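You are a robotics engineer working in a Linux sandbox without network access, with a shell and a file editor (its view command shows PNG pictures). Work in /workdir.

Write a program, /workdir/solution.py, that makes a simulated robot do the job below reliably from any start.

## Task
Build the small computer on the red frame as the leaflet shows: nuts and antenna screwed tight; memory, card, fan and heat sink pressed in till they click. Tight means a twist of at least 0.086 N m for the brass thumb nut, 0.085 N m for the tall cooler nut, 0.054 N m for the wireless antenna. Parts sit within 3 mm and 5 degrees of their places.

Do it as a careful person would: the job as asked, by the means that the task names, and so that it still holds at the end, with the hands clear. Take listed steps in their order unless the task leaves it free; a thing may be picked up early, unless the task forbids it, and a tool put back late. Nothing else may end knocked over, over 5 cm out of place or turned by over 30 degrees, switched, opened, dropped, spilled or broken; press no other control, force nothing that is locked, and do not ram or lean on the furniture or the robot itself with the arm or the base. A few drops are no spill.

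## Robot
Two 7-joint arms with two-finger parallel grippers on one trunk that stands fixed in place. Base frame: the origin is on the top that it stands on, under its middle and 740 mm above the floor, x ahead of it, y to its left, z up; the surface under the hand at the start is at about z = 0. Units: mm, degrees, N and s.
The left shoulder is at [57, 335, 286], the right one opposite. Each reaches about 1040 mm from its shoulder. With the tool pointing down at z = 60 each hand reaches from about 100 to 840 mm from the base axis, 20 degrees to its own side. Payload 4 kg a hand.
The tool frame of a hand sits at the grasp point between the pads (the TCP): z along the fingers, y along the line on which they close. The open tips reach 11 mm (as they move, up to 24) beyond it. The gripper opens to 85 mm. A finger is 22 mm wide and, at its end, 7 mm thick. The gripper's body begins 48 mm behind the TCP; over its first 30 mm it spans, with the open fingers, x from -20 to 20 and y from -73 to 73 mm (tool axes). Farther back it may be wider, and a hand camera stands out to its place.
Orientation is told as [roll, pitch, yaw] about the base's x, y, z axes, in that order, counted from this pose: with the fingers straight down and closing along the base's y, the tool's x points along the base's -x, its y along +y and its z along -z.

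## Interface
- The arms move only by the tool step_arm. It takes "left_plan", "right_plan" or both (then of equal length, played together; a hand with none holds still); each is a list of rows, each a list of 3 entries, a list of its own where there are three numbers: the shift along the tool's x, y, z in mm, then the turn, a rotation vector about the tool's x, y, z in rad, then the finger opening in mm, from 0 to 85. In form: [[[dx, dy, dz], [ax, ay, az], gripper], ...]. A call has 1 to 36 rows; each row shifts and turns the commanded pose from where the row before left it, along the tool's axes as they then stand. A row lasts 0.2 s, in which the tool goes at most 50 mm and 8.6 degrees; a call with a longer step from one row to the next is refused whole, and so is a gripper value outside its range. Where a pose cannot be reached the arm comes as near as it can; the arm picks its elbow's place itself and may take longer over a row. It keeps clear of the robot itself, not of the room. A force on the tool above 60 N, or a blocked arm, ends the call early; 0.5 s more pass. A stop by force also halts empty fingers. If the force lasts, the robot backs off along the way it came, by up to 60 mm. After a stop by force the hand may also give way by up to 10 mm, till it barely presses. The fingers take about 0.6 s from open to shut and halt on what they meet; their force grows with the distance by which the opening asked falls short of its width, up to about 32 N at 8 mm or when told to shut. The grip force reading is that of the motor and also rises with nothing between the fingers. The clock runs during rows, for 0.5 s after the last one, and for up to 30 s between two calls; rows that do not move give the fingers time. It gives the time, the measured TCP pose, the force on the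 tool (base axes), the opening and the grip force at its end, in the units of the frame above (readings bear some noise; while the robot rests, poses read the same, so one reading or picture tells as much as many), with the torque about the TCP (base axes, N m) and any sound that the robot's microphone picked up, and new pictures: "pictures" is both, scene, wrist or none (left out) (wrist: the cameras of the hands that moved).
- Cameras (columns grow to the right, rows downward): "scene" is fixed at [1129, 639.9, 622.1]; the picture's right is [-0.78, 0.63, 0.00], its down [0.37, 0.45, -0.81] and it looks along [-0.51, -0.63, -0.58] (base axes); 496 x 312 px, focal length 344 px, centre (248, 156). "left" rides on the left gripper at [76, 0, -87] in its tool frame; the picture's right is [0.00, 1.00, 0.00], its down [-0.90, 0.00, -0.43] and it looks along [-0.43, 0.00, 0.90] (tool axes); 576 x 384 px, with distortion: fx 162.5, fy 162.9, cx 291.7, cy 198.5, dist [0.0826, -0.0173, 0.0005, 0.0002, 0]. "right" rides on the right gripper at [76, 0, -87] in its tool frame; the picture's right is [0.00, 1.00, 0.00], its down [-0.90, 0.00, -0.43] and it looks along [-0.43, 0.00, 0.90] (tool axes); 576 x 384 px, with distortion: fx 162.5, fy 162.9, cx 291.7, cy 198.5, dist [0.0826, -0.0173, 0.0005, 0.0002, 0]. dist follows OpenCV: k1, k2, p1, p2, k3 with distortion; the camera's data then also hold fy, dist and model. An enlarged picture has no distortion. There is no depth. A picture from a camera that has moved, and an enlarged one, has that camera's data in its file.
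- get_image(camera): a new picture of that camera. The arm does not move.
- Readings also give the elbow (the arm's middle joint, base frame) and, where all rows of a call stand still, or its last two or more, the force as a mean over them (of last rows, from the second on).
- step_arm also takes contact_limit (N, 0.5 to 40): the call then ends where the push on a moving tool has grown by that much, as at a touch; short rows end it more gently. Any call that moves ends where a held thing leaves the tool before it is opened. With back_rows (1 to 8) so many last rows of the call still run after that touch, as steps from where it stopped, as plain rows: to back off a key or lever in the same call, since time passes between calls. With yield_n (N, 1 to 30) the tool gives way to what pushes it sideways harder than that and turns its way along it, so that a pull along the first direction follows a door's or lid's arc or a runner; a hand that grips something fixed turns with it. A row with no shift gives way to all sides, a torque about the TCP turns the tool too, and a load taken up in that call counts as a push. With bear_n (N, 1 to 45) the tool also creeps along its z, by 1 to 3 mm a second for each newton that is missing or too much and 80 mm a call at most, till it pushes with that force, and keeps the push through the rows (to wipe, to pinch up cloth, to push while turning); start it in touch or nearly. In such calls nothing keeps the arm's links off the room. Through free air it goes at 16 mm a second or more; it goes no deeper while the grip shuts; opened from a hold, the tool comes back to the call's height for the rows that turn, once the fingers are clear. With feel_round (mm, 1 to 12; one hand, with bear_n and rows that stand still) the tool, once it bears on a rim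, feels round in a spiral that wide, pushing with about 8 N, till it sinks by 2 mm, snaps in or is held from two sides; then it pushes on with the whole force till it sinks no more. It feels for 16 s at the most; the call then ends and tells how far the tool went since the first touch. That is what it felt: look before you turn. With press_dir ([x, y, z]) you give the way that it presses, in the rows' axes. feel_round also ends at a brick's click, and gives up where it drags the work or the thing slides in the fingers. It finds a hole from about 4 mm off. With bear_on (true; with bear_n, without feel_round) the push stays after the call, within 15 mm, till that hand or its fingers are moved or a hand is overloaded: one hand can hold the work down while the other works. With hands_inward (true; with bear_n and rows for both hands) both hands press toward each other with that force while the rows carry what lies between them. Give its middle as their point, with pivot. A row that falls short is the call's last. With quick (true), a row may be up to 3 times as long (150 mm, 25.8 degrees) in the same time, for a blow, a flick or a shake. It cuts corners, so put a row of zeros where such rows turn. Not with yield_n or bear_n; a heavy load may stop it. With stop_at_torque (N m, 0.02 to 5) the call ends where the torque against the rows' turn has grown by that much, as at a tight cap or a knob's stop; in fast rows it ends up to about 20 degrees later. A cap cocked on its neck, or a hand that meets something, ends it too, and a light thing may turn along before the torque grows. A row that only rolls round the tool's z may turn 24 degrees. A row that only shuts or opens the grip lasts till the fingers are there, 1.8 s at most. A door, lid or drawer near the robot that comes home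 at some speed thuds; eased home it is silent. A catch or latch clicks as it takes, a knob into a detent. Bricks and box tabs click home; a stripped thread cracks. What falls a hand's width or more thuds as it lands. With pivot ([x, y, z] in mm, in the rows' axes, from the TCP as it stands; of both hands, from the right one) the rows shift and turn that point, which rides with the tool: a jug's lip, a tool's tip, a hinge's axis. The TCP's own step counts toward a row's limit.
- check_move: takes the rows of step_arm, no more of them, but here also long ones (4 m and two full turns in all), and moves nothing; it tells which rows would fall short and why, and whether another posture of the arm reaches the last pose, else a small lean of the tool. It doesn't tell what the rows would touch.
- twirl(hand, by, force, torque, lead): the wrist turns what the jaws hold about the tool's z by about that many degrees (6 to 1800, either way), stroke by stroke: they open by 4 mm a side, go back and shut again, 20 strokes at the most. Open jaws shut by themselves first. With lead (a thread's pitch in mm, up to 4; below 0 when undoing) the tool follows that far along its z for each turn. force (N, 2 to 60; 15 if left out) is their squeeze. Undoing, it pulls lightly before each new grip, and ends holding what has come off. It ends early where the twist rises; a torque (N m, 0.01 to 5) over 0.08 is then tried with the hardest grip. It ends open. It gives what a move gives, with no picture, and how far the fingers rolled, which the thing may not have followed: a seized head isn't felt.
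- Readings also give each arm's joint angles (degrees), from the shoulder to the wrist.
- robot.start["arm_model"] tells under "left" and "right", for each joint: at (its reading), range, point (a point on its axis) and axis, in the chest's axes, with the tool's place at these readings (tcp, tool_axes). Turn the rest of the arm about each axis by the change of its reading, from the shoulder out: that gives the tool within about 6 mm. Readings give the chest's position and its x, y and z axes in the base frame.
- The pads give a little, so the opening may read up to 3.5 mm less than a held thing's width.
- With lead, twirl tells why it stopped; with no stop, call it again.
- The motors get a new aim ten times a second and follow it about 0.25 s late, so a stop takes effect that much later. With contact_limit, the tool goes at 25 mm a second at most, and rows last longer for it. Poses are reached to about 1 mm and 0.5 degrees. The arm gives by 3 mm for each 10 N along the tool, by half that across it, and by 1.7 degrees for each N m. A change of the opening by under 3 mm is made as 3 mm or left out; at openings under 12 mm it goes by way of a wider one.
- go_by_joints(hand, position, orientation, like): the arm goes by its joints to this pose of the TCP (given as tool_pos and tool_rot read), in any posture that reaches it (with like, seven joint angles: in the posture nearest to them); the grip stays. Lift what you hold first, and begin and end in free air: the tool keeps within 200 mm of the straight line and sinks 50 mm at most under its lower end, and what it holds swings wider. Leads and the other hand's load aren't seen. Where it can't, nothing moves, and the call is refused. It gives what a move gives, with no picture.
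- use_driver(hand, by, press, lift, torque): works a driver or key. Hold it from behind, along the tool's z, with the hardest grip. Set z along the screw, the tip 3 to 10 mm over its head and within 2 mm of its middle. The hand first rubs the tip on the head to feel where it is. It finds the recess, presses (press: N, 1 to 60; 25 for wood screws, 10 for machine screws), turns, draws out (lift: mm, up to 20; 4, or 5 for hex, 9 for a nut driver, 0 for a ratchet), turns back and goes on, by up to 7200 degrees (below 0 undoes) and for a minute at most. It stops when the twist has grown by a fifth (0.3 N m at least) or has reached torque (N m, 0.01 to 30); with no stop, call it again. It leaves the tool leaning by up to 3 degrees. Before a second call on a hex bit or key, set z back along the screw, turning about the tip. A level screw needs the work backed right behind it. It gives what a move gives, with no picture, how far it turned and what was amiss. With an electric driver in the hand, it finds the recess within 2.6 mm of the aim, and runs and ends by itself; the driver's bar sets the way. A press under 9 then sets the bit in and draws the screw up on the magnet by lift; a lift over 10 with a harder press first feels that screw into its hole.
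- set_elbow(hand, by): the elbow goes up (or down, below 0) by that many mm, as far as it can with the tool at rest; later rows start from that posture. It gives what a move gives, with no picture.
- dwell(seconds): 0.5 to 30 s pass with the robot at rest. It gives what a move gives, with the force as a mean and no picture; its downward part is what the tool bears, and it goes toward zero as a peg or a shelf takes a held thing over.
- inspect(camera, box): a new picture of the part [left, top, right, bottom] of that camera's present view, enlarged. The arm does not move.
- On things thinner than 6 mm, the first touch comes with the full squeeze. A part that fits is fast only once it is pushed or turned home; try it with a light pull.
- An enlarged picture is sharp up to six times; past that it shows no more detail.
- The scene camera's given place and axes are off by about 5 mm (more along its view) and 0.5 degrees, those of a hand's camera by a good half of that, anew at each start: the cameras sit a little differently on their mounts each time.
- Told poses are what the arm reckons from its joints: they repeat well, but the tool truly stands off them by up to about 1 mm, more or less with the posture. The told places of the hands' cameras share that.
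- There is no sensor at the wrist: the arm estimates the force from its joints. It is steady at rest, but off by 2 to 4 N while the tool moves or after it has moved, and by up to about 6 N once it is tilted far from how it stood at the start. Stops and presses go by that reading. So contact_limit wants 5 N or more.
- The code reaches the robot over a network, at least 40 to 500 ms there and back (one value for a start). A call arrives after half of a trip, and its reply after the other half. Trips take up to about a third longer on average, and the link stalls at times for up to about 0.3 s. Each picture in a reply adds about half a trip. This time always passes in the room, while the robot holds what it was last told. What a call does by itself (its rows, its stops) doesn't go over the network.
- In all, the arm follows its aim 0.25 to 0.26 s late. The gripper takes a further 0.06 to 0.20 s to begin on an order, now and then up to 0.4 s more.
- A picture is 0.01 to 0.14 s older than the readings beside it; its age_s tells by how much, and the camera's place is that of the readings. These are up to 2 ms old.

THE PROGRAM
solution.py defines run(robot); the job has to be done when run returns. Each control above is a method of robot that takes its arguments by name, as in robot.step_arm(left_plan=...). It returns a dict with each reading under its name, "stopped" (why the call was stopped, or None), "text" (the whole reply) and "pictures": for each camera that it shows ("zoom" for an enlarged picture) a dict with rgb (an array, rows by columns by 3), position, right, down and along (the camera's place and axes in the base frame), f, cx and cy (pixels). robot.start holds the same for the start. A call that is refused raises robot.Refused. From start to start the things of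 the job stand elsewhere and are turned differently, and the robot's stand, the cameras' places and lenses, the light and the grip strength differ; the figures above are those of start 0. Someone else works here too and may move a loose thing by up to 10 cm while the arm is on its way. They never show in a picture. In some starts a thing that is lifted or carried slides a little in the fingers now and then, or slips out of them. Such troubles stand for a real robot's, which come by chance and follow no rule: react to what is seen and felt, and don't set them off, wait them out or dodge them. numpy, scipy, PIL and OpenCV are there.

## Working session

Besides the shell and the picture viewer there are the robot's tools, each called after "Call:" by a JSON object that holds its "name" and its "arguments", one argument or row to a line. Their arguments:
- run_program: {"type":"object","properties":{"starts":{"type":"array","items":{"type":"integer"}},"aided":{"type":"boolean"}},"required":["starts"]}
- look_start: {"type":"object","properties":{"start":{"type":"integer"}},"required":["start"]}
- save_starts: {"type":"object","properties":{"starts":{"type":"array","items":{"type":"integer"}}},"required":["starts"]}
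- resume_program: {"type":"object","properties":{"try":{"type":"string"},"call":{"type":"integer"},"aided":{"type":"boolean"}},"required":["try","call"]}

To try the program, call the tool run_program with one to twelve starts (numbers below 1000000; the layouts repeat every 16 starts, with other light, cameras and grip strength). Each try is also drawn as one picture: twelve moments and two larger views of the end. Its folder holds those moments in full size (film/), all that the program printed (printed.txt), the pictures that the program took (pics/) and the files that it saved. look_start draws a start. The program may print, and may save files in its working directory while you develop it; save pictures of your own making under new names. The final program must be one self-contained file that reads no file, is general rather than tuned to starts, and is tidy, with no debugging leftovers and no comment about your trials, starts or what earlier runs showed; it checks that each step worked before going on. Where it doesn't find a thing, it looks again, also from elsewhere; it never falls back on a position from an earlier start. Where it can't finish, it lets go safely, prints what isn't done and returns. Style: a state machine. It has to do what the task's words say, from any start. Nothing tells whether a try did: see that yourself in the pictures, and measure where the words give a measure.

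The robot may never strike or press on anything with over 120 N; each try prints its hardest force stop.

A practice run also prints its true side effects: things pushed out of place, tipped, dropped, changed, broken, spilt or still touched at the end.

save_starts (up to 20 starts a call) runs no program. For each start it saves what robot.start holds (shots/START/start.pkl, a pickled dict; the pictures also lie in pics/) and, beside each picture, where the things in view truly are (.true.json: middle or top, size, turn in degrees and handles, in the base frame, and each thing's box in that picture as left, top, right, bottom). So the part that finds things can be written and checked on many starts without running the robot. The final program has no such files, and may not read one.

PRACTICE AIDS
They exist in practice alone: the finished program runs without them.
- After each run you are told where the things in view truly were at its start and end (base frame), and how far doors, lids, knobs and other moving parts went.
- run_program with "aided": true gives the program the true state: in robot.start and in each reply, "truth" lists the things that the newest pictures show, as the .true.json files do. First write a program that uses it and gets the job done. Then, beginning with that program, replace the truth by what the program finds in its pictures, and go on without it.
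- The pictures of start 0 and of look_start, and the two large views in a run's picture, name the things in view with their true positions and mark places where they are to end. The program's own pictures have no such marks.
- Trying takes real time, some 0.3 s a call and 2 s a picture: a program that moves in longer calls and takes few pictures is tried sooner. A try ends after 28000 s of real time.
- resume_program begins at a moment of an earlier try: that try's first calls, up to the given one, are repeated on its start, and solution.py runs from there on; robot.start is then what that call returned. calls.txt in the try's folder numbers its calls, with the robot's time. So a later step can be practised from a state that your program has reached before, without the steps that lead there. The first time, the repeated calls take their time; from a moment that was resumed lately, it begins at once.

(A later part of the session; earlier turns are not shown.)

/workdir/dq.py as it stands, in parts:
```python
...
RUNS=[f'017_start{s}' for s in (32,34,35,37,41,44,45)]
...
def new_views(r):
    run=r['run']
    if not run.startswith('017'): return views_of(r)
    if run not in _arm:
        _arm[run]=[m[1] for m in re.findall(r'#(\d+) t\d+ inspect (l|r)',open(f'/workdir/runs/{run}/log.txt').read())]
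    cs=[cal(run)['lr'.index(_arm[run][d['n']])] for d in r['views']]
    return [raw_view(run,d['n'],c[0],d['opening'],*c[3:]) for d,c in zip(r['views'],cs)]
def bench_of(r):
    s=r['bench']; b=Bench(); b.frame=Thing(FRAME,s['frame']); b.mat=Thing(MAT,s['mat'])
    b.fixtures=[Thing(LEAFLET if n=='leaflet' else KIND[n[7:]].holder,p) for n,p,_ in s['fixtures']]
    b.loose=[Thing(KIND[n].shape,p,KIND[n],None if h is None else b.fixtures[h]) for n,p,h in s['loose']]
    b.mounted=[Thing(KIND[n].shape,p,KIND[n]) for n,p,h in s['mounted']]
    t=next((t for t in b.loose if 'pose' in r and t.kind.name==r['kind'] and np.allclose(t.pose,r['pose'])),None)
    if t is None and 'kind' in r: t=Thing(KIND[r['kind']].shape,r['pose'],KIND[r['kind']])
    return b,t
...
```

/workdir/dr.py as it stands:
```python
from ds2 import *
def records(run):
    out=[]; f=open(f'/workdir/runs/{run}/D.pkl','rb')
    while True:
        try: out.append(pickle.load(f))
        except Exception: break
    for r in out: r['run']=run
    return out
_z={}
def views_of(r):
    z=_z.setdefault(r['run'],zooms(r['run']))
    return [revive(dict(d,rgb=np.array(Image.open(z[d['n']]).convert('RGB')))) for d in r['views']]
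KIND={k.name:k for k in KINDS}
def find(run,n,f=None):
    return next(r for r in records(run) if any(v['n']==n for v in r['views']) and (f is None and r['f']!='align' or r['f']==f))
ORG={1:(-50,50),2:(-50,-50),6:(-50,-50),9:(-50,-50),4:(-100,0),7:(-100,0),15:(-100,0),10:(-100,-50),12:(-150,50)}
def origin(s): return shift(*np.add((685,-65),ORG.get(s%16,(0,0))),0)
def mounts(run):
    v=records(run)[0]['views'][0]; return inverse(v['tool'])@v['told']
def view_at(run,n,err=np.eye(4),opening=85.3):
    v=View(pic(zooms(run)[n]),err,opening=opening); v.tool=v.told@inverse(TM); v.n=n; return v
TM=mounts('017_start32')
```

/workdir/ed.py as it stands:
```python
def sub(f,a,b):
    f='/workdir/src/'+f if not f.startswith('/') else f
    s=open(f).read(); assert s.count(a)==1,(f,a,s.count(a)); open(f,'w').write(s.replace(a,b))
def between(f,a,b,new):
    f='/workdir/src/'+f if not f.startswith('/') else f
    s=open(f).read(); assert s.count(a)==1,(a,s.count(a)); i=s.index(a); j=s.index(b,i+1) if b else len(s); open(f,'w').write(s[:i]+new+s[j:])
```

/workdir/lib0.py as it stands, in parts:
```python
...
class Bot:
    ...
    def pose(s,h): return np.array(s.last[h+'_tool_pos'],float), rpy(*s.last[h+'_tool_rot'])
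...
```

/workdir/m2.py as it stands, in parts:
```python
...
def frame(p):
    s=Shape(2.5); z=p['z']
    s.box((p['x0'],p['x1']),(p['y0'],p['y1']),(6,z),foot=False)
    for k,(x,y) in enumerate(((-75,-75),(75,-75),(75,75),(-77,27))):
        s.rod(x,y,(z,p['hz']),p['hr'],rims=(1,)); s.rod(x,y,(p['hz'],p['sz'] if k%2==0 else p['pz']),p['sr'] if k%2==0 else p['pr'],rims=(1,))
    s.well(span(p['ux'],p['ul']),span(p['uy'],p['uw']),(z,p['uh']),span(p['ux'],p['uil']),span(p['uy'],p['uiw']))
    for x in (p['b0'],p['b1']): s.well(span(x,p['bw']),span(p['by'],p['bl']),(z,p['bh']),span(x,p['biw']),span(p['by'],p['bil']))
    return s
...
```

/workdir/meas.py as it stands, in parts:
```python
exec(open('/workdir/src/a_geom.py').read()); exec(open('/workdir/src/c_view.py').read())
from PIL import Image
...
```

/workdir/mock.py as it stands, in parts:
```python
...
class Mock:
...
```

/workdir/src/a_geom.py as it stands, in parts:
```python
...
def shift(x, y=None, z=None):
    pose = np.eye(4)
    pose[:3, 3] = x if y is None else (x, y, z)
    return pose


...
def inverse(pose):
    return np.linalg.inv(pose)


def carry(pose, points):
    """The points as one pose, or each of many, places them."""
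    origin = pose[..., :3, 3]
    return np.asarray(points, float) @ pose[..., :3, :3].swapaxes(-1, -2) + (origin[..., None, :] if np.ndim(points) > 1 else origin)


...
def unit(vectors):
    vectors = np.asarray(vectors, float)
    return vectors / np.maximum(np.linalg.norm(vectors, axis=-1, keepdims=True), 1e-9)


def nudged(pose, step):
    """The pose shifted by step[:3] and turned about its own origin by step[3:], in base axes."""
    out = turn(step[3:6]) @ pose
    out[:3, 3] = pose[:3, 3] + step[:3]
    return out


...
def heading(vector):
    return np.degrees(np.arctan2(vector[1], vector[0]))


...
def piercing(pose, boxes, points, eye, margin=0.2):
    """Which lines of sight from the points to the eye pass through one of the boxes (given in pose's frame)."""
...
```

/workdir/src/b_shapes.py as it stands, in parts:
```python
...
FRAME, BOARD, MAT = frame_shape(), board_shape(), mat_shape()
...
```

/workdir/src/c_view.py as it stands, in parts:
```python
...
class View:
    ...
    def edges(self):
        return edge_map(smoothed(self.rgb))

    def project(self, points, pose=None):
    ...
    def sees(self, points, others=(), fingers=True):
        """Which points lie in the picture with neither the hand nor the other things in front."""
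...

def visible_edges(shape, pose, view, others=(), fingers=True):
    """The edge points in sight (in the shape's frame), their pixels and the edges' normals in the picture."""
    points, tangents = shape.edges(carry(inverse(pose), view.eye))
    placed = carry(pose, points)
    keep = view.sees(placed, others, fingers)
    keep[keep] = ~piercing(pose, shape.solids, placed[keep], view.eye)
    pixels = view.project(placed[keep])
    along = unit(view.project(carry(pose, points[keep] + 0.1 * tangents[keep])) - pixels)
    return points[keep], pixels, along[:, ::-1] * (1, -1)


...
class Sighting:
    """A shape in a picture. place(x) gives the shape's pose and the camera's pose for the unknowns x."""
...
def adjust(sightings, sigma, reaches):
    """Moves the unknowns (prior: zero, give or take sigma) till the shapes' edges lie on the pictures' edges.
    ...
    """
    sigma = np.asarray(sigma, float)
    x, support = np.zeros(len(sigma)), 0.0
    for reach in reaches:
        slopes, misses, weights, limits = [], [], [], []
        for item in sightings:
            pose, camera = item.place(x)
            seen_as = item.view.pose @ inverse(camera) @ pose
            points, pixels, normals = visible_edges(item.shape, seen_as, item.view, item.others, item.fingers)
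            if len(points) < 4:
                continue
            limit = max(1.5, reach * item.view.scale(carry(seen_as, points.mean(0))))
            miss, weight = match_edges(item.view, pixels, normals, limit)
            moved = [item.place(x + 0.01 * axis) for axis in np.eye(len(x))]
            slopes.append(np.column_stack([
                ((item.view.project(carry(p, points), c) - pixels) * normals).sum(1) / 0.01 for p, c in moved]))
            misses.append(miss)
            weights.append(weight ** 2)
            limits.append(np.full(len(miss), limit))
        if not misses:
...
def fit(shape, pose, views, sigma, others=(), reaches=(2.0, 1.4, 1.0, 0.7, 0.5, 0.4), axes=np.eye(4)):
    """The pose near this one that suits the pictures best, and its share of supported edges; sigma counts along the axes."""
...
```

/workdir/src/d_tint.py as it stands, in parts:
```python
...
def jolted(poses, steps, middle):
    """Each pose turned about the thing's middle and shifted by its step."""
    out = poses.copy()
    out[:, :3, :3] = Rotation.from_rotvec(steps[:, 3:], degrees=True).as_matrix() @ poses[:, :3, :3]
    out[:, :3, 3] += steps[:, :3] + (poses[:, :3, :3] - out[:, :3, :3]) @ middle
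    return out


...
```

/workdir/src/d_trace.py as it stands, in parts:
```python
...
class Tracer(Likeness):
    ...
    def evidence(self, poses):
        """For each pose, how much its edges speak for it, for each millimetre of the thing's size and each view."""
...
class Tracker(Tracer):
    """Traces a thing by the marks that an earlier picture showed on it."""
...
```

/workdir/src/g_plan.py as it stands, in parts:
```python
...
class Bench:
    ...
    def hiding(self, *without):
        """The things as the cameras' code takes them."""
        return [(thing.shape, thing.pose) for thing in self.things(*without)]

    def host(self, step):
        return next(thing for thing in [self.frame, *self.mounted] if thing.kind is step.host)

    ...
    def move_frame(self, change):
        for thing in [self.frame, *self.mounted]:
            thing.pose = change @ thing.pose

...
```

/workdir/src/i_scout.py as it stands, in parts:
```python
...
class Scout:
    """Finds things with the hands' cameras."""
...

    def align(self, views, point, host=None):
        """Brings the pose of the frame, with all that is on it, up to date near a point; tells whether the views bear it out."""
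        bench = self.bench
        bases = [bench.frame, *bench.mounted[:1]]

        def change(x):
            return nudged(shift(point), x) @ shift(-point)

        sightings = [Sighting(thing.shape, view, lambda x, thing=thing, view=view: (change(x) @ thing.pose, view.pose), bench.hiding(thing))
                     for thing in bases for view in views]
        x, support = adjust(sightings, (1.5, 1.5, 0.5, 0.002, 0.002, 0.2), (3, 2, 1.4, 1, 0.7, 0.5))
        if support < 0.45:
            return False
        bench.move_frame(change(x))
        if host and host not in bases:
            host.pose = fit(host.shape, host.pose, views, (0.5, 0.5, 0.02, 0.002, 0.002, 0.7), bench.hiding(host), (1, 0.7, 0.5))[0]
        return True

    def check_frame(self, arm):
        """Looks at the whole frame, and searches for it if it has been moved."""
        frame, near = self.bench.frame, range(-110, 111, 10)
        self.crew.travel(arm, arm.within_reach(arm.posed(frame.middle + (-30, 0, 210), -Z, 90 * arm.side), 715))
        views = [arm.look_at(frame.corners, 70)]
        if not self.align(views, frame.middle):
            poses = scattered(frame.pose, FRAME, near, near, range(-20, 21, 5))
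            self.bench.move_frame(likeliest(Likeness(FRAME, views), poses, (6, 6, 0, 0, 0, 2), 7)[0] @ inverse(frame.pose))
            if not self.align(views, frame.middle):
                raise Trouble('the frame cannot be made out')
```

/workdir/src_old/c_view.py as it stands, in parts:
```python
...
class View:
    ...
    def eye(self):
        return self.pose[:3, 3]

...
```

```bash
cd /workdir && cat src/j_build.py; cat t47.py; cat dq.py
```

```text
# --------------------------------------------------------------------------
# The state machine.
# --------------------------------------------------------------------------

class Builder:
    """Each state is a method that does one thing, checks it and returns the next state; a setback leads to recover()."""

    MOST_STATES = 600
    MOST_SETBACKS = 7       # in one step

    def __init__(self, robot):
        self.robot, self.bench = robot, Bench()
        self.crew = Crew(robot, self.bench)
        self.scout = Scout(robot, self.crew, self.bench)
        self.steps, self.arm = list(STEPS), self.crew.arms[0]
        self.part = self.leg = self.failed = None
        self.setbacks = self.turned = 0

    def run(self):
        state = self.prepare
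        for _ in range(self.MOST_STATES):
            try:
                state = state()
            except (Trouble, self.robot.Refused) as trouble:
                state = self.set_back(state, trouble)
            if state is None:
                break
        self.finish()

    @property
    def step(self):
        return self.steps[0]

    def planner(self):
        return Planner(self.bench, self.crew, self.part, self.step)

    # -- finding the next part

    def prepare(self):
        for arm in self.crew.arms:
            arm.unwind()
        self.scout.find_frame()
        return self.survey

    def survey(self):
        self.scout.survey()
        return self.choose

    def choose(self):
        if not self.steps:
            return None
        parts = [thing for thing in self.bench.loose if thing.kind is self.step.kind]
        if not parts:
            self.part = None
            raise Trouble('it is nowhere to be seen')
        seat = self.bench.seat(self.step)[:3, 3]
        self.part, self.turned = min(parts, key=lambda part: np.linalg.norm(part.middle - seat)), 0
        return self.locate

    def locate(self):
        if self.scout.locate(self.part):
            self.scout.check_neighbours(self.part)
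            return self.pick
        self.bench.loose.remove(self.part)
        self.part = None
        raise Trouble('it is gone from where it was')

    # -- picking it up and taking it along

    def pick(self):
        part = self.part
        arm, part.pose, grip = self.planner().pick()
        self.arm = arm
        self.crew.travel(arm, arm.off(part.pose @ grip.poses[0], part), slack(grip.widths[0]))
        if not self.scout.confirm(part, arm.look_at(part.corners, 15)):
            raise Trouble('it is not where it was')
        goal = part.pose @ grip.poses[0]
        self.take(arm, grip, arm.off(goal, part), goal)
        lifted = arm.within_reach(raised(arm.aim, 18), arm.REACH + 2)
        if arm.move(lifted, step=5, contact_limit=22):
            self.let_go(arm)
            raise Trouble('it does not come up')
        return self.carry

    def take(self, arm, grip, *way):
        """Brings the open fingers round the part and shuts them."""
        if arm.creep(*way) > 2.5:
            raise Trouble('the fingers met something')
        arm.grip(0)
        if not -4.5 < arm.opening - grip.widths[0] < 2.5:
            arm.grip(slack(max(grip.widths[0], arm.opening)))
            raise Trouble('the fingers did not shut on it')
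        # The fingers centre and square the part across their faces; along them it stays where it was.
        arm.load = Load(self.part, grip, nudged(np.eye(4), gap(np.eye(4), inverse(arm.pose) @ way[-1]) * (1, 0, 1, 0, 1, 0)) @ inverse(grip.poses[0]))
        self.check_load(arm, arm.look_at(self.part.corners, 15))

    def check_load(self, arm, view):
        """Tells whether the part is still held as it was meant to be; if not, the grip is taken as it now is."""
        load = arm.load
        self.scout.follow(load, view)
        distance, angle = apart(inverse(load.pose), load.grip.poses[0])
        if distance < 3 and angle < 4:
            return True
        load.grip = Grips(inverse(load.pose)[None], load.grip.widths, load.grip.costs)
        return False

    def carry(self):
        self.leg = self.planner().next_leg(self.arm, self.arm.load.grip)
        return {'seat': self.seat, 'rest': self.put_down, 'pass': self.pass_on}[self.leg.end]

    def put_down(self):
        arm, pose = self.arm, self.leg.pose
        self.crew.travel(arm, raised(pose, 14) @ inverse(arm.load.pose))
        if not self.check_load(arm, arm.look_at(self.part.corners, 15)):
            return self.carry
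        arm.creep(raised(pose, -4) @ inverse(arm.load.pose))
        if self.part.pose[2, 3] > pose[2, 3] + 4:
            raise Trouble('something is in the way')
        self.let_go(arm)
        return self.locate

    def pass_on(self):
        giver, taker, part, grip = self.arm, self.crew.other(self.arm), self.part, self.leg.grip
        self.crew.travel(giver, self.leg.pose @ inverse(giver.load.pose))
        if not self.check_load(giver, giver.look_at(part.corners, 15)):
            return self.carry
        try:
            self.crew.cross(taker, part.pose @ grip.poses[0] @ shift(0, 0, -90), slack(grip.widths[0], 12))
            taker.go(part.pose @ grip.poses[0] @ shift(0, 0, -40), step=20, rest=1)
            if not self.scout.confirm(part, taker.look_at(part.corners, 15), (1.5,) * 6):
                raise Trouble('the other hand does not see it')
            goal = part.pose @ grip.poses[0]
            self.take(taker, grip, goal @ shift(0, 0, -35), goal)
        except Trouble:
            taker.load = None
            taker.grip(slack(grip.widths[0], 12))
            taker.move(taker.aim @ shift(0, 0, -90), step=20)
            raise
        width, giver.load, self.arm = giver.load.grip.widths[0], None, taker
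        giver.grip(slack(width))
        giver.go(giver.aim @ shift(0, 0, -70), step=20)
        self.crew.park(giver)
        self.check_load(taker, taker.look_at(part.corners, 15))
        return self.carry

    def let_go(self, arm):
        width, arm.load = arm.load.grip.widths[0], None
        arm.grip(slack(width))
        arm.go(arm.off(arm.aim, self.part), step=12)

    # -- putting it in

    def seat(self):
        arm, step, part, bench = self.arm, self.step, self.part, self.bench
        twin = at_height(inverse(bench.seat(step)) @ self.leg.pose, 0)

        def over(height):
            return arm.within_reach(raised(bench.seat(step) @ twin, height) @ inverse(arm.load.pose), arm.REACH + 3)

        def height():
            return part.pose[2, 3] - bench.seat(step)[2, 3]

        self.crew.travel(arm, over(step.mouth + 30))
        for lower in (True, False):
            seat = bench.seat(step)[:3, 3]
            view = arm.look_at(np.vstack([part.corners, part.corners - height() * Z]), 40)
            if not self.check_load(arm, view):
                return self.carry
            if not self.scout.align([view], seat, bench.host(step)):
                raise Trouble('the frame is not where it was')
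            if lower:
                arm.go(over(step.mouth + 5), step=12, rest=2)
        arm.heard.clear()
        arm.creep(over(step.mouth + 4), over(step.rest - 4))
        lead_in = step.mouth - step.rest
        if height() > step.rest + 0.5 * lead_in:
            felt = arm.feel_round()
            if height() > step.rest + (0.85 if felt else 0.65) * lead_in:
                raise Trouble('it does not go in')
        if step.thread and height() < step.rest - 2.8:
            raise Trouble('it went down beside its thread')
        for force in (20, 26) if step.press_at else ():
            if not self.clicked:
                arm.push(force)
        self.let_go(arm)
        return self.mount if step.press_at and self.clicked else self.verify

    @property
    def clicked(self):
        return any(re.search('snap|click', sound) for sound in self.arm.heard)

    def verify(self):
        part, step = self.part, self.step
        views = self.scout.examine(part)
        if not self.scout.align(views, part.middle, self.bench.host(step)):
            raise Trouble('the frame is not where it was')
        if not self.scout.match(part, views):
            raise Trouble('it is not to be seen in its place')
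        aside, over, angle = part.kind.offset(part.pose, self.bench.seat(step))
        if aside > 2.2 or over > step.rest + 2.2 or angle > (12 if step.thread else 3.5):
            raise Trouble(f'it sits {aside:.1f} mm aside, {over:.1f} mm high and {angle:.0f} degrees off')
        return self.screw if step.thread else self.press if step.press_at else self.mount

    def press(self):
        """Presses a part home from above with the shut fingers."""
        arm, part = self.arm, self.part
        poses = np.array([arm.aimed(carry(part.pose, self.step.press_at), tip_reach(0), roll) for roll in range(-120, 121, 30)])
        pose = poses[np.argmax(np.minimum(self.bench.relief(part).headroom(poses, hand_skin(0.0, 0.0), 3), 6) - arm.effort(poses))]
        self.crew.travel(arm, arm.within_reach(raised(pose, 14), arm.REACH + 2), 0)
        arm.heard.clear()
        arm.creep(raised(pose, -6))
        for force in (24, 32, 40):
            if not self.clicked:
                arm.push(force)
        arm.go(raised(pose, 14))
        if not self.clicked:
            raise Trouble('it does not click')
        return self.mount

    def screw(self):
        """Runs a nut most of the way down in long strokes, and tightens it by feel."""
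        step, thread, part = self.step, self.step.thread, self.part
        middle = (thread.tips + thread.top) / 2

        def grasp(arm, roll):
            return arm.aimed(carry(self.bench.seat(step), middle * Z), tip_reach(thread.width) - middle + thread.tips, roll)

        arm = self.arm = min(self.crew.arms, key=lambda arm: angle_between(grasp(arm, 0)[:3, 2], -Z) + 2 * (arm is not self.arm))
        self.crew.travel(arm, arm.off(grasp(arm, -100), part), slack(thread.width))
        if not self.scout.align([arm.look_at(part.corners, 45)], part.middle):
            raise Trouble('the frame is not where it was')
        if arm.creep(arm.off(grasp(arm, -100), part), grasp(arm, -100)) > 2.5:
            raise Trouble('the fingers met something')
        free_run = 360 * step.rest / thread.pitch - 350
        for _ in range(12):
            degrees = min(160 - arm.roll, free_run - self.turned)
            if degrees > 20:
                self.turned += degrees
                arm.stroke(degrees, arm.roll + degrees + (160 if free_run - self.turned > 20 else 60), thread.width, thread.pitch)
        stops = 0
        for _ in range(6):
            arm.go(grasp(arm, arm.posture(arm.aim)[3]), step=5)
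            self.turned += 1
            stops = (stops + 1) * arm.twirl(by=720, force=15, torque=thread.torque, lead=thread.pitch)
            if stops == 2:
                arm.go(arm.off(arm.aim, part), step=12)
                return self.mount
        raise Trouble('it does not get tight')

    def mount(self):
        part, step = self.part, self.steps.pop(0)
        seat = self.bench.seat(step)
        part.pose = seat if step.thread or step.press_at else at_height(part.shape.levelled(part.pose), seat[2, 3])
        self.bench.loose.remove(part)
        self.bench.mounted.append(part)
        self.part, self.setbacks = None, 0
        return self.choose

    # -- when something goes wrong

    def set_back(self, state, trouble):
        self.setbacks += 1
        print(f'{self.step.kind.name}, {state.__name__}: {trouble}')
        if state != self.recover:
            self.failed = state
        if isinstance(trouble, Dropped):
            self.arm.load = None
            floor = self.bench.relief(self.part).heights(self.part.middle)
            self.part.pose = self.part.shape.rested(self.part.pose, float(floor))
        return self.recover if self.setbacks <= self.MOST_SETBACKS else None

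    def recover(self):
        arm, failed = self.arm, self.failed
        if not arm.load and arm.asked < arm.opening:
            arm.grip(slack(arm.opening))
        if failed in (self.seat, self.verify, self.press, self.screw):
            self.scout.check_frame(arm)
        if arm.load:
            return self.carry
        if failed == self.prepare:
            return self.prepare
        if self.part is None:
            return self.survey
        return self.screw if self.turned else self.locate

    def finish(self):
        """Puts down what is still held, takes the hands away and tells what isn't done."""
        for action in (self.unload, *(partial(self.crew.park, arm) for arm in (self.arm, self.crew.other(self.arm)))):
            try:
                action()
            except (Trouble, self.robot.Refused) as trouble:
                print(f'while finishing: {trouble}')
        left = [step.kind.name for step in self.steps]
        print('Not done: ' + ', '.join(left) + '.' if left else 'The computer is built.')

    def unload(self):
        arm, part = self.arm, self.part
        if arm.load:
            points, room = self.bench.clearings
            free = self.bench.relief(part).heights(points, part.shape.radius) <= MAT_TOP
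            spot = points[np.argmax(np.minimum(room, part.shape.radius + 30) * free - np.linalg.norm(points - part.middle, axis=1) / 50)]
            pose = part.shape.rested(shift(spot - part.middle) @ part.pose, spot[2])
            self.crew.travel(arm, arm.within_reach(raised(pose, 30) @ inverse(arm.load.pose)))
            arm.creep(raised(arm.aim, -45))
            self.let_go(arm)


def run(robot):
    Builder(robot).run()
from dq import *
import ds
# align from several starts: spread of the results at the point
m=Mock(0); tot=[]
runs=sys.argv[1:] or RUNS
for run in runs:
    s=int(run.split('start')[1])
    for r in records(run):
        if r['f']!='align': continue
        vs=new_views(r); pt=r['point']; res=[]; t0=time.process_time()
        for d in [(0,0),(1.5,0),(-1.5,0),(0,1.5),(0,-1.5)]:
            b,_=bench_of(r); b.move_frame(shift(*d,-b.frame.pose[2,3])); sc=Scout(m,None,b); ok=sc.align(vs,pt); res.append(np.r_[carry(b.frame.pose@inverse(origin(s)),pt)-pt,heading(b.frame.pose[:3,0]),ok])
        res=np.array(res); sp=np.ptp(res[:,:2],axis=0).max(); tot.append(sp)
        print('%d:%d n%d m%d'%(s,vs[0].n,len(vs),len(b.mounted)),(pt-origin(s)[:3,3])[:2].round(),res[0,:4].round(1),'%.1f'%sp,'' if res[:,4].all() else 'FAIL %d'%(5-res[:,4].sum()),'<<'*int(sp>.5),end=' | ',flush=True)
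    print()
print(np.percentile(tot,[50,80,90,100]),(time.process_time()-t0)/5)
from dr import *
RUNS=[f'017_start{s}' for s in (32,34,35,37,41,44,45)]
def raw_view(run,n,err=np.eye(4),opening=85.3,tones=None,anchor=0):
    p=pic(zooms(run)[n]); p['position']=np.add(p['position'],anchor); v=View(p,err,tones,opening=opening); v.tool=v.told@inverse(Arm.MOUNT); v.n=n; return v
def cal(run,fresh=False):
    f=f'/workdir/v/cal_{run}.pkl'
    if fresh or not os.path.exists(f):
        s=int(run.split('start')[1]); out=[]
        for k in (0,1):
            vs=[raw_view(run,20*k+i) for i in range(5)]; c=calibrate(origin(s),vs[:4],vs[4]); out.append((*c,tone_curves(vs[:4]),carry(origin(s),FRAME.middle)-carry(c[1],FRAME.middle)))
        pickle.dump(out,open(f,'wb'))
    return pickle.load(open(f,'rb'))
_arm={}
def new_views(r):
    run=r['run']
    if not run.startswith('017'): return views_of(r)
    if run not in _arm:
        _arm[run]=[m[1] for m in re.findall(r'#(\d+) t\d+ inspect (l|r)',open(f'/workdir/runs/{run}/log.txt').read())]
    cs=[cal(run)['lr'.index(_arm[run][d['n']])] for d in r['views']]
    return [raw_view(run,d['n'],c[0],d['opening'],*c[3:]) for d,c in zip(r['views'],cs)]
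def bench_of(r):
    s=r['bench']; b=Bench(); b.frame=Thing(FRAME,s['frame']); b.mat=Thing(MAT,s['mat'])
    b.fixtures=[Thing(LEAFLET if n=='leaflet' else KIND[n[7:]].holder,p) for n,p,_ in s['fixtures']]
    b.loose=[Thing(KIND[n].shape,p,KIND[n],None if h is None else b.fixtures[h]) for n,p,h in s['loose']]
    b.mounted=[Thing(KIND[n].shape,p,KIND[n]) for n,p,h in s['mounted']]
    t=next((t for t in b.loose if 'pose' in r and t.kind.name==r['kind'] and np.allclose(t.pose,r['pose'])),None)
    if t is None and 'kind' in r: t=Thing(KIND[r['kind']].shape,r['pose'],KIND[r['kind']])
    return b,t
TRUE_NAMES={MOTHERBOARD:'mother',SUPPLY:'power',CARD:'card',DRIVE:'drive',MEMORY:'memory',COOLER:'cooler block',FAN:'fan',PROCESSOR:'processor',HEAT_SINK:'sink',THUMB_NUT:'thumb',TALL_NUT:'tall',ANTENNA:'antenna'}
def truth_of(r,kind,pose):
    m=carry(pose,kind.shape.middle); ts=[t for t in r['truth'] if TRUE_NAMES[kind] in t['name']]
    return min(ts,key=lambda t:np.linalg.norm(m-t['centre'])) if ts else None
def err_of(r,kind,pose):
    t=truth_of(r,kind,pose)
    if t is None: return None
    n=kind.turns; yaw=wrapped((heading(pose[:3,0])-t['yaw']+90)*n)/n if n else 0
    return np.r_[(carry(pose,kind.shape.middle)-t['centre'])[:2],kind.shape.heights(pose)[0]-t['foot_top_z'][0],yaw,angle_between(pose[:3,2],Z),t['tilt']]
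if __name__=='__main__':
    print(Arm.MOUNT)
    for run in RUNS:
        for e,F,sup,*_ in cal(run,True): print(re.sub(' +',' ',f'{run} err {G(e)} frame {G(inverse(origin(int(run[9:])))@F)} {sup:.2f}'))
```

```bash
cd /workdir && cat ed.py && cat > e1.py <<'EOF'
from ed import *
sub('c_view.py','''def visible_edges(shape, pose, view, others=(), fingers=True):
    """The edge points in sight (in the shape's frame), their pixels and the edges' normals in the picture."""
    points, tangents = shape.edges(carry(inverse(pose), view.eye))
    placed = carry(pose, points)
    keep = view.sees(placed, others, fingers)
    keep[keep] = ~piercing(pose, shape.solids, placed[keep], view.eye)
    pixels = view.project(placed[keep])
    along = unit(view.project(carry(pose, points[keep] + 0.1 * tangents[keep])) - pixels)
    return points[keep], pixels, along[:, ::-1] * (1, -1)
''','''def visible_edges(shape, pose, view, others=(), fingers=True):
    """The edge points in sight and the edges' directions there, in the shape's frame."""
    points, tangents = shape.edges(carry(inverse(pose), view.eye))
    placed = carry(pose, points)
    keep = view.sees(placed, others, fingers)
    keep[keep] = ~piercing(pose, shape.solids, placed[keep], view.eye)
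    return np.array([points[keep], tangents[keep]])
''')
sub('c_view.py','''            points, pixels, normals = visible_edges(item.shape, seen_as, item.view, item.others, item.fingers)
            if len(points) < 4:
                continue
''','''            points, tangents = visible_edges(item.shape, seen_as, item.view, item.others, item.fingers)
            if len(points) < 4:
                continue
            pixels, onward = item.view.project(carry(seen_as, [points, points + 0.1 * tangents]))
            normals = unit(onward - pixels)[:, ::-1] * (1, -1)
''')
between('i_scout.py','    def align(self','    def check_frame','''    def align(self, views, point, host=None):
        """Brings the pose of the frame, with all that is on it, up to date near a point; tells whether the views bear it out."""
        bench, near = self.bench, np.arange(-5, 5.1, 0.5)
        bases = [bench.frame, *bench.mounted[:1]]
        steps = np.array(list(itertools.product(near, near, (0,), (0,), (0,), (-1.2, -0.6, 0, 0.6, 1.2))), float)
        changes, worths = jolted(np.tile(np.eye(4), (len(steps), 1, 1)), steps, point), 0
        for view in views:
            marks = np.hstack([visible_edges(thing.shape, thing.pose, view, bench.hiding(thing)) @ thing.pose[:3, :3].T
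                               + [[thing.pose[:3, 3]], [0 * Z]] for thing in bases])
            tracker = Tracker(FRAME, view, point, np.float32(marks[:, ::1 + marks.shape[1] // 500]))
            worths += np.concatenate([tracker.evidence(part) for part in np.array_split(changes, 8)]) / len(views)
        best = np.argmax(worths - 0.015 * np.linalg.norm(steps, axis=1))
        self.dbg=worths,steps,best

        def change(x):
            return nudged(shift(point), x) @ shift(-point) @ changes[best]

        sightings = [Sighting(thing.shape, view, lambda x, thing=thing, view=view: (change(x) @ thing.pose, view.pose), bench.hiding(thing))
                     for thing in bases for view in views]
        x, support = adjust(sightings, (0.7, 0.7, 0.4, 0.002, 0.002, 0.2), (0.9, 0.7, 0.5))
        self.sup=support
        if support < 0.45:
            return False
        bench.move_frame(change(x))
        if host and host not in bases:
            host.pose = fit(host.shape, host.pose, views, (0.5, 0.5, 0.02, 0.002, 0.002, 0.7), bench.hiding(host), (1, 0.7, 0.5))[0]
        return True

''')
EOF
PYTHONPATH=/workdir python3 e1.py; grep -n "visible_edges" *.py src/*.py | grep -v "^solution\|^e1" | cut -c1-150; cat ds.py | head -40; cat dr.py
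```

```text
def sub(f,a,b):
    f='/workdir/src/'+f if not f.startswith('/') else f
    s=open(f).read(); assert s.count(a)==1,(f,a,s.count(a)); open(f,'w').write(s.replace(a,b))
def between(f,a,b,new):
    f='/workdir/src/'+f if not f.startswith('/') else f
    s=open(f).read(); assert s.count(a)==1,(a,s.count(a)); i=s.index(a); j=s.index(b,i+1) if b else len(s); open(f,'w').write(s[:i]+new+s[j:])
ds.py:20:        _,px,_=visible_edges(sh,T,view,(),fingers)
meas.py:19:        _,px,_=visible_edges(sh,T,view,(),fingers)
t32.py:11:                for u in (visible_edges(kind.shape,T,v)[1]-c)*S/2/h+S/2: cv2.circle(im,tuple(int(x*16) for x in u),13,(255,0,255),-1,cv2.LIN
t43.py:12:    _,px,nn=visible_edges(shape,pose,view); from scipy.spatial import cKDTree
src/c_view.py:98:def visible_edges(shape, pose, view, others=(), fingers=True):
src/c_view.py:152:            points, tangents = visible_edges(item.shape, seen_as, item.view, item.others, item.fingers)
src/i_scout.py:293:            marks = np.hstack([visible_edges(thing.shape, thing.pose, view, bench.hiding(thing)) @ thing.pose[:3, :3].T
import glob,pickle,json,time,sys
for f in sorted(glob.glob('/workdir/src/*.py')): exec(compile(open(f).read(),f,'exec'))
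from PIL import Image
np.set_printoptions(precision=2,suppress=True,linewidth=170)
def revive(d,mount=None):
    v=View.__new__(View); v.tones=None; v.__dict__.update({k:x for k,x in d.items() if x is not None or k=='tool'})
    if mount is not None: v.pose=v.told@mount
    v.eye=v.pose[:3,3]
    return v
SETS={int(f.split('start')[1].split('/')[0]):f for f in sorted(glob.glob('/workdir/runs/*/C.pkl'))}
def load(s): return pickle.load(open(SETS[s],'rb'))
def truth(s):
    out={}
    for f in glob.glob(f'/workdir/shots/{s%16}/pics/*.true.json'):
        for t in json.load(open(f))['things']: out[(t['name'],tuple(t['centre']))]=t
    out.update(load(s)['truth']); return list(out.values())
def overlay(view,items,sc=2,fingers=True,col=(255,0,255)):
    im=cv2.resize(view.rgb,None,fx=sc,fy=sc,interpolation=cv2.INTER_CUBIC)
    for sh,T in items:
        _,px,_=visible_edges(sh,T,view,(),fingers)
        for u,v in (px+.5)*sc-.5: cv2.circle(im,(int(u*16),int(v*16)),12,col,-1,cv2.LINE_AA,4)
    return im
def sheet(ims,cols,out='/workdir/v/a.png'):
    h=max(i.shape[0] for i in ims);w=max(i.shape[1] for i in ims);W=np.zeros((h*((len(ims)+cols-1)//cols),w*cols,3),np.uint8)
    for k,i in enumerate(ims): W[h*(k//cols):h*(k//cols)+i.shape[0],w*(k%cols):w*(k%cols)+i.shape[1]]=i
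    Image.fromarray(W).save(out)
def G(T): return gap(np.eye(4),T)
def joint_measure(build,par,free,groups,sigT,reaches=(1.5,1.2,1,.8,.6,.5,.4,.4),fingers=True,sigp=1.5,quiet=False):
    """groups: list of (T,[views]) or (T,[views],others); shared shape parameters"""
    par=dict(par); Ts=[g[0] for g in groups]; n=len(free); N=n+6*len(groups)
    sig=np.array([sigp]*n+list(sigT)*len(groups),float); acc=np.zeros(N)
    for reach in reaches:
        sh=build(par); alt=[build({**par,k:par[k]+1e-3}) for k in free]; J=[];M=[];W=[];L=[]
        for gi,g in enumerate(groups):
            T=Ts[gi]
            for v in g[1]:
                eye=carry(inverse(T),v.eye); P,Tn=sh.edges(eye); pl=carry(T,P)
                keep=v.sees(pl,g[2] if len(g)>2 else (),fingers)&~piercing(T,sh.solids,pl,v.eye)
                if keep.sum()<4: continue
                px=v.project(pl[keep]); al=unit(v.project(carry(T,P[keep]+.1*Tn[keep]))-px); nn=al[:,::-1]*(1,-1)
from ds2 import *
def records(run):
    out=[]; f=open(f'/workdir/runs/{run}/D.pkl','rb')
    while True:
        try: out.append(pickle.load(f))
        except Exception: break
    for r in out: r['run']=run
    return out
_z={}
def views_of(r):
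    z=_z.setdefault(r['run'],zooms(r['run']))
    return [revive(dict(d,rgb=np.array(Image.open(z[d['n']]).convert('RGB')))) for d in r['views']]
KIND={k.name:k for k in KINDS}
def find(run,n,f=None):
    return next(r for r in records(run) if any(v['n']==n for v in r['views']) and (f is None and r['f']!='align' or r['f']==f))
ORG={1:(-50,50),2:(-50,-50),6:(-50,-50),9:(-50,-50),4:(-100,0),7:(-100,0),15:(-100,0),10:(-100,-50),12:(-150,50)}
def origin(s): return shift(*np.add((685,-65),ORG.get(s%16,(0,0))),0)
def mounts(run):
    v=records(run)[0]['views'][0]; return inverse(v['tool'])@v['told']
def view_at(run,n,err=np.eye(4),opening=85.3):
    v=View(pic(zooms(run)[n]),err,opening=opening); v.tool=v.told@inverse(TM); v.n=n; return v
TM=mounts('017_start32')
```

```bash
cd /workdir && sed -i 's/_,px,_=visible_edges(sh,T,view,(),fingers)/px=view.project(carry(T,visible_edges(sh,T,view,(),fingers)[0]))/' ds.py && cat > t47.py <<'EOF'
from dq import *
import ds
m=Mock(0); tot=[]
runs=sys.argv[1:] or RUNS
for run in runs:
    s=int(run.split('start')[1])
    for r in records(run):
        if r['f']!='align': continue
        vs=new_views(r); pt=r['point']; res=[]; t0=time.process_time()
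        for d in [(0,0),(2.2,0.3),(-1.3,-2.1)]:
            b,_=bench_of(r); b.move_frame(shift(*d,-b.frame.pose[2,3])); sc=Scout(m,None,b); ok=sc.align(vs,pt)
            w,st,best=sc.dbg; far=np.linalg.norm(st[:,:2]-st[best,:2],axis=1)>1.4
            res.append(np.r_[carry(b.frame.pose@inverse(origin(s)),pt)-pt,heading(b.frame.pose[:3,0]),ok,w[best],w[best]-w[far].max(),sc.sup])
        res=np.array(res); sp=np.ptp(res[:,:2],axis=0).max(); tot.append(sp); x=res[0]
        print('%d:%d n%dm%d (%.0f %.0f) %.1f %.1f %.1f y%.1f w%.2f d%.2f s%.2f'%(s,vs[0].n,len(vs),len(b.mounted),*(pt-origin(s)[:3,3])[:2],*x[:4],*x[5:]),'' if res[:,4].all() else 'FAIL',('<<%.1f'%sp)*int(sp>.5),end='| ',flush=True)
    print()
print(np.percentile(tot,[50,80,90,100]),(time.process_time()-t0)/3)
EOF
export OMP_NUM_THREADS=1; (python3 t47.py 017_start32 017_start34 017_start35 017_start37 > v/o1.txt 2>&1 &) ; python3 t47.py 017_start41 017_start44 017_start45; sleep 20; cat v/o1.txt
```

```text
41:44 n1m0 (-0 1) 0.6 -0.7 0.1 y-0.1 w0.10 d0.08 s0.72  | 41:45 n1m0 (0 0) 0.6 -0.8 -0.1 y-0.1 w0.14 d0.11 s0.72  | 41:46 n2m0 (1 -0) -0.0 -0.1 0.1 y-0.1 w0.27 d0.12 s0.76  | 41:52 n1m1 (-24 -4) 0.5 -0.8 -0.1 y0.4 w0.50 d0.38 s0.89  | 41:53 n1m1 (-24 -5) 0.7 -0.5 -0.1 y0.2 w0.55 d0.50 s0.87  | 41:54 n1m1 (0 50) -1.1 0.5 -0.3 y0.3 w0.14 d0.00 s0.90  | 41:59 n1m1 (-26 -4) -1.3 1.1 -0.1 y-0.1 w0.34 d0.36 s0.74  | 41:60 n1m1 (-26 -4) -1.3 1.2 0.1 y-0.1 w0.33 d0.37 s0.71  | 41:61 n2m1 (-26 -3) -1.5 0.8 -0.0 y-0.1 w0.52 d0.32 s0.77  | 41:67 n1m2 (-26 -3) -1.5 0.5 0.2 y-0.1 w0.31 d0.09 s0.74  | 41:69 n1m2 (-26 -4) -1.5 0.9 0.2 y-0.1 w0.34 d0.17 s0.75  | 41:70 n1m2 (-26 -3) -1.4 0.5 0.1 y-0.1 w0.43 d0.17 s0.77  | 41:71 n2m2 (-26 -4) -1.5 0.7 0.1 y-0.1 w0.42 d0.25 s0.75  | 41:73 n1m2 (-2 52) -1.0 0.4 -0.2 y-0.1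 w0.16 d0.03 s0.88  | 41:78 n1m2 (-25 -4) -1.5 0.3 0.2 y-0.1 w0.32 d0.14 s0.75  | 41:80 n1m2 (-26 -4) -1.5 0.4 0.1 y-0.1 w0.33 d0.12 s0.74  | 41:81 n1m2 (-26 -4) -1.4 0.3 0.2 y-0.1 w0.41 d0.12 s0.78  | 41:82 n2m2 (-25 -4) -1.5 0.6 -0.1 y-0.1 w0.41 d0.25 s0.75  | 41:84 n1m2 (-2 51) -0.9 0.1 -0.1 y-0.1 w0.12 d0.04 s0.88  | 41:90 n1m2 (-25 -4) -1.7 0.3 0.1 y-0.1 w0.37 d0.15 s0.79  | 41:91 n1m2 (-26 -4) -1.6 0.7 -0.1 y-0.3 w0.32 d0.11 s0.73  | 41:92 n2m2 (-25 -3) -1.6 0.8 0.2 y-0.1 w0.46 d0.32 s0.78  | 41:100 n1m3 (14 -3) -1.4 1.0 0.2 y-0.0 w0.50 d0.31 s0.82  | 41:101 n1m3 (14 -3) -1.4 0.8 0.2 y-0.0 w0.50 d0.31 s0.81  | 41:102 n1m3 (-2 52) -0.9 0.1 -0.1 y-0.1 w0.08 d-0.00 s0.89  | 41:103 n1m3 (15 -4) -1.4 0.7 0.2 y-0.0 w0.51 d0.33 s0.82  | 41:104 n1m3 (14 -3) -1.4 0.5 0.2 y-0.0 w0.57 d0.34 s0.81  | 41:105 n1m3 (-2 51) -0.9 0.2 -0.1 y-0.1 w0.11 d0.05 s0.88  | 41:106 n1m3 (15 -4) -1.4 0.9 0.4 y-0.0 w0.53 d0.36 s0.82  | 41:107 n1m3 (14 -3) -1.4 0.6 -0.0 y-0.0 w0.54 d0.34 s0.82  | 41:117 n1m3 (-66 -3) -0.9 -0.4 -0.3 y0.1 w0.58 d0.30 s0.81  | 41:118 n1m3 (-66 -5) -1.0 -0.3 -0.5 y0.1 w0.49 d0.20 s0.84  | 41:119 n1m3 (-2 51) -0.8 0.5 -0.3 y0.3 w0.17 d0.05 s0.89  | 41:120 n1m3 (-65 -4) -0.9 -0.5 -0.4 y0.2 w0.54 d0.19 s0.82  | 41:121 n1m3 (-66 -5) -0.9 -0.2 -0.4 y0.1 w0.57 d0.22 s0.82  | 41:122 n1m3 (-2 51) -1.3 0.4 -0.4 y0.3 w0.13 d0.06 s0.90  | 41:123 n1m3 (-66 -4) -1.0 -0.1 -0.4 y0.0 w0.48 d0.10 s0.83  | 41:124 n1m3 (-66 -4) -1.3 -0.4 -0.4 y0.1 w0.59 d0.29 s0.85  | 
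44:48 n1m0 (82 146) 0.5 0.0 -0.2 y-0.3 w0.23 d0.05 s0.79  | 44:49 n1m0 (82 148) 0.5 -0.0 -0.3 y-0.3 w0.31 d0.09 s0.85  | 44:50 n2m0 (82 147) 0.6 0.4 -0.1 y-0.2 w0.34 d0.11 s0.77  | 44:56 n1m1 (42 148) 0.6 -0.1 -0.3 y-0.5 w0.16 d0.11 s0.68  <<1.0| 44:57 n1m1 (43 148) 1.6 -0.7 -0.2 y-0.7 w0.17 d0.04 s0.66  | 44:58 n2m1 (44 149) 1.0 -0.2 -0.2 y-0.6 w0.21 d0.09 s0.55  | 44:60 n1m1 (1 51) 0.8 0.0 -0.0 y-0.3 w0.06 d0.03 s0.80  | 44:65 n1m1 (43 148) 1.8 -0.8 -0.2 y-0.9 w0.17 d0.07 s0.65  | 44:66 n1m1 (44 148) 1.7 -0.9 -0.1 y-0.8 w0.15 d0.05 s0.67  | 44:67 n2m1 (41 149) 1.4 -0.3 -0.4 y-0.5 w0.22 d0.13 s0.57  | 44:69 n1m1 (1 50) 1.1 -0.4 -0.0 y-0.3 w0.07 d0.03 s0.81  | 44:74 n1m1 (43 147) 1.8 0.1 -0.3 y-0.2 w0.17 d0.09 s0.66  <<1.1| 44:75 n1m1 (44 148) 1.0 -0.2 -0.1 y-0.3 w0.15 d0.04 s0.63  <<0.9| 44:80 n1m1 (-37 148) 0.8 0.4 -0.4 y-0.2 w0.23 d0.01 s0.67  | 44:81 n1m1 (-39 148) 0.7 0.2 -0.4 y-0.1 w0.27 d0.06 s0.74  | 44:82 n2m1 (-40 148) -0.1 0.3 -0.5 y-0.2 w0.30 d0.21 s0.61  | 44:84 n1m1 (-1 50) 0.7 0.0 0.0 y-0.4 w0.10 d0.05 s0.88  | 44:89 n1m1 (-39 148) -0.7 0.1 -0.5 y0.3 w0.25 d0.03 s0.73  <<1.5| 44:90 n1m1 (-39 148) 0.7 0.1 -0.3 y-0.1 w0.31 d0.10 s0.81  | 44:91 n2m1 (-39 148) -0.2 0.1 -0.2 y-0.2 w0.27 d0.13 s0.55  | 44:93 n1m1 (0 50) 0.8 -0.3 0.1 y-0.4 w0.11 d0.05 s0.88  | 44:98 n1m1 (-39 148) 0.7 0.3 -0.3 y-0.2 w0.33 d0.04 s0.76  | 44:99 n1m1 (-39 148) 0.9 0.4 -0.5 y-0.2 w0.25 d0.09 s0.72  | 44:100 n2m1 (-41 148) 0.1 0.2 -0.5 y-0.2 w0.25 d0.09 s0.58  <<0.5| 44:106 n1m1 (-0 0) 1.2 -0.6 -0.1 y-0.3 w0.16 d0.08 s0.74  | 44:107 n1m1 (0 -1) 1.1 -0.5 -0.2 y-0.3 w0.19 d0.10 s0.70  | 44:108 n2m1 (-0 -1) 0.4 -0.3 0.1 y-0.2 w0.24 d0.11 s0.77  | 44:118 n1m2 (67 -13) 0.1 -0.2 0.2 y-0.3 w0.20 d0.03 s0.76  | 44:119 n1m2 (67 -13) 0.2 0.2 0.3 y-0.2 w0.20 d0.05 s0.79  | 
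45:49 n1m0 (-2 -2) 0.6 -1.0 0.1 y0.2 w0.12 d0.04 s0.75  | 45:50 n1m0 (-1 -2) 0.7 -1.0 -0.1 y0.1 w0.17 d0.06 s0.75  | 45:51 n2m0 (-1 -2) -0.3 0.0 0.4 y0.2 w0.27 d0.10 s0.75  | 
[0.04 0.15 0.25 1.52] 0.7511193030000006
32:44 n1m0 (-1 1) 0.8 -0.8 -0.0 y-0.0 w0.17 d0.09 s0.74  | 32:45 n1m0 (-1 -0) 0.9 -0.9 -0.1 y-0.1 w0.17 d0.10 s0.74  | 32:46 n2m0 (-0 0) 0.4 -0.1 -0.0 y0.0 w0.33 d0.14 s0.75  | 32:56 n1m1 (-75 -74) 0.6 -0.9 0.5 y0.1 w0.54 d0.17 s0.82  | 32:57 n1m1 (-74 -75) 0.5 -1.3 0.7 y0.0 w0.59 d0.31 s0.86  | 32:58 n2m1 (-74 -75) 0.8 -0.2 0.2 y-0.2 w0.74 d0.38 s0.88  | 32:60 n1m1 (-75 -75) 0.8 -1.2 0.4 y0.2 w0.69 d0.28 s0.87  | 32:65 n1m2 (76 76) 0.6 -0.9 -0.3 y0.2 w0.44 d0.30 s0.67  | 32:66 n1m2 (77 75) 0.4 -1.0 -0.3 y0.3 w0.44 d0.20 s0.78  | 32:67 n2m2 (76 75) 0.7 -0.9 -0.5 y0.3 w0.43 d0.23 s0.74  | 32:69 n1m2 (76 75) 1.1 -0.9 -0.2 y0.1 w0.39 d0.24 s0.70  | 
34:54 n1m0 (0 -0) 0.8 -0.6 -0.2 y-0.1 w0.15 d0.07 s0.81  <<1.1| 34:55 n1m0 (0 -1) 0.0 -0.9 -0.1 y0.3 w0.19 d0.09 s0.69  | 34:56 n2m0 (1 -1) 0.4 0.2 -0.1 y-0.1 w0.27 d0.12 s0.78  | 34:62 n1m1 (-12 45) 0.3 -0.9 -0.1 y0.5 w0.37 d0.19 s0.91  | 34:63 n1m1 (-13 46) 0.5 -1.1 -0.2 y0.5 w0.37 d0.16 s0.88  | 34:68 n1m2 (-13 70) -1.3 -0.6 -0.2 y0.5 w0.38 d0.16 s0.86  | 34:69 n1m2 (-14 71) -0.5 -0.9 -0.1 y0.1 w0.32 d0.17 s0.85  | 34:70 n2m2 (-12 70) 0.5 0.5 -0.7 y-0.7 w0.33 d0.16 s0.78  | 34:116 n1m3 (-31 -75) -1.1 -0.4 -0.0 y-0.3 w0.53 d0.20 s0.93  | 34:118 n1m3 (-32 -74) -0.4 -0.8 -0.2 y-0.2 w0.49 d0.22 s0.79  | 34:119 n1m3 (-31 -74) -0.3 -0.6 -0.2 y-0.1 w0.59 d0.32 s0.84  | 34:120 n1m3 (-0 51) -0.4 0.2 -0.3 y0.3 w0.18 d0.04 s0.89  <<0.6| 34:121 n1m3 (-30 -73) -0.6 -0.5 -0.1 y-0.1 w0.54 d0.24 s0.83  | 34:122 n1m3 (-31 -74) -0.4 -0.8 -0.1 y-0.1 w0.62 d0.29 s0.85  | 34:123 n2m3 (-31 -74) -1.2 0.8 -0.4 y-0.8 w0.69 d0.36 s0.82  |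 
35:44 n1m0 (-0 -0) 0.9 -0.6 0.1 y-0.2 w0.19 d0.07 s0.82  | 35:45 n1m0 (-1 -1) 0.9 -0.8 -0.0 y-0.1 w0.19 d0.06 s0.60  | 35:46 n2m0 (0 -1) 0.4 -0.6 0.0 y-0.1 w0.29 d0.10 s0.78  | 35:58 n1m1 (37 -41) 0.3 -0.2 -0.3 y-0.2 w0.60 d0.23 s0.90  | 35:59 n1m1 (37 -41) 0.3 -0.3 -0.1 y-0.2 w0.62 d0.29 s0.83  | 35:60 n2m1 (37 -41) 0.5 -0.3 -0.4 y-0.1 w0.61 d0.46 s0.91  | 35:62 n1m1 (1 49) 0.7 -0.7 -0.0 y-0.1 w0.12 d0.02 s0.92  | 35:73 n1m1 (0 49) 0.6 -0.4 0.1 y0.2 w0.17 d0.06 s0.93  | 35:86 n1m1 (-25 -6) 0.5 -0.7 0.1 y-0.2 w0.60 d0.48 s0.91  | 35:87 n1m1 (-24 -6) 0.4 -0.6 -0.1 y-0.1 w0.56 d0.47 s0.90  | 35:88 n2m1 (-24 -6) 0.4 -0.4 -0.2 y-0.1 w0.53 d0.44 s0.89  | 35:101 n1m2 (-25 -6) 0.7 -0.3 -0.5 y-0.1 w0.42 d0.16 s0.83  | 35:102 n1m2 (-24 -6) 0.6 -0.4 -0.4 y-0.1 w0.40 d0.17 s0.77  | 35:103 n2m2 (-23 -6) 0.1 0.9 -0.5 y-0.4 w0.43 d0.34 s0.84  | 35:109 n1m3 (-25 -5) 0.0 0.9 -0.5 y-0.4 w0.46 d0.12 s0.81  | 35:110 n1m3 (-25 -5) 0.3 0.8 -0.5 y-0.4 w0.49 d0.17 s0.82  | 35:111 n2m3 (-23 -4) 0.5 0.8 -0.4 y-0.4 w0.52 d0.43 s0.82  | 
37:44 n1m0 (-1 0) 0.4 -1.2 0.1 y0.4 w0.19 d0.12 s0.75  <<0.7| 37:45 n1m0 (-0 -1) -0.5 -0.0 0.3 y-0.0 w0.18 d0.04 s0.66  <<1.1| 37:46 n2m0 (0 -1) 0.3 -0.8 0.1 y-0.0 w0.29 d0.10 s0.72  <<0.7| 37:53 n1m1 (67 -11) 0.6 -0.5 -0.1 y-0.0 w0.20 d0.05 s0.88  | 37:54 n1m1 (68 -11) 0.3 -0.6 -0.2 y-0.0 w0.25 d0.04 s0.88  | 37:55 n2m1 (66 -9) -1.2 -1.2 -0.0 y-0.1 w0.49 d0.25 s0.83  | 37:63 n1m2 (-32 -76) -0.5 -1.1 -0.0 y0.3 w0.38 d0.16 s0.83  | 37:64 n1m2 (-30 -75) -0.7 -1.2 -0.0 y0.0 w0.33 d0.22 s0.77  | 37:65 n2m2 (-30 -75) -0.8 -1.0 -0.3 y-0.0 w0.61 d0.40 s0.80  | 37:67 n1m2 (-31 -75) -0.7 -0.9 -0.2 y-0.0 w0.67 d0.37 s0.86  | 37:73 n1m3 (81 147) -0.3 -1.6 0.3 y-0.6 w0.14 d0.10 s0.66  | 37:74 n1m3 (82 147) -0.2 -1.4 0.2 y-0.2 w0.09 d0.04 s0.52  <<0.8| 37:75 n2m3 (82 147) 0.9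 -1.0 0.6 y-0.1 w0.25 d0.09 s0.62  <<0.7| 37:81 n1m4 (-39 148) 0.0 -0.5 0.4 y-0.2 w0.17 d-0.00 s0.79  <<1.3| 37:82 n1m4 (-40 148) 0.2 -1.0 0.2 y0.0 w0.22 d0.10 s0.78  | 37:83 n2m4 (-39 148) -0.6 -1.0 0.3 y0.0 w0.27 d0.11 s0.65  | 37:85 n1m4 (0 50) -0.8 -0.7 0.1 y-0.0 w0.17 d0.06 s0.90  | 37:90 n1m4 (-40 147) -0.4 -1.1 0.3 y-0.0 w0.21 d0.07 s0.76  | 37:91 n1m4 (-40 148) -0.3 -1.4 0.1 y0.0 w0.20 d0.08 s0.77  | 37:92 n2m4 (-41 147) 0.1 -1.2 -0.5 y0.1 w0.32 d0.19 s0.67  <<0.6| 37:98 n1m5 (-12 46) -0.6 -1.2 0.1 y-0.3 w0.30 d0.07 s0.83  | 37:99 n1m5 (-12 45) -1.1 -1.2 0.2 y-0.2 w0.32 d0.09 s0.78  | 
[0.04 0.29 0.64 1.31] 0.5984781786666673
```

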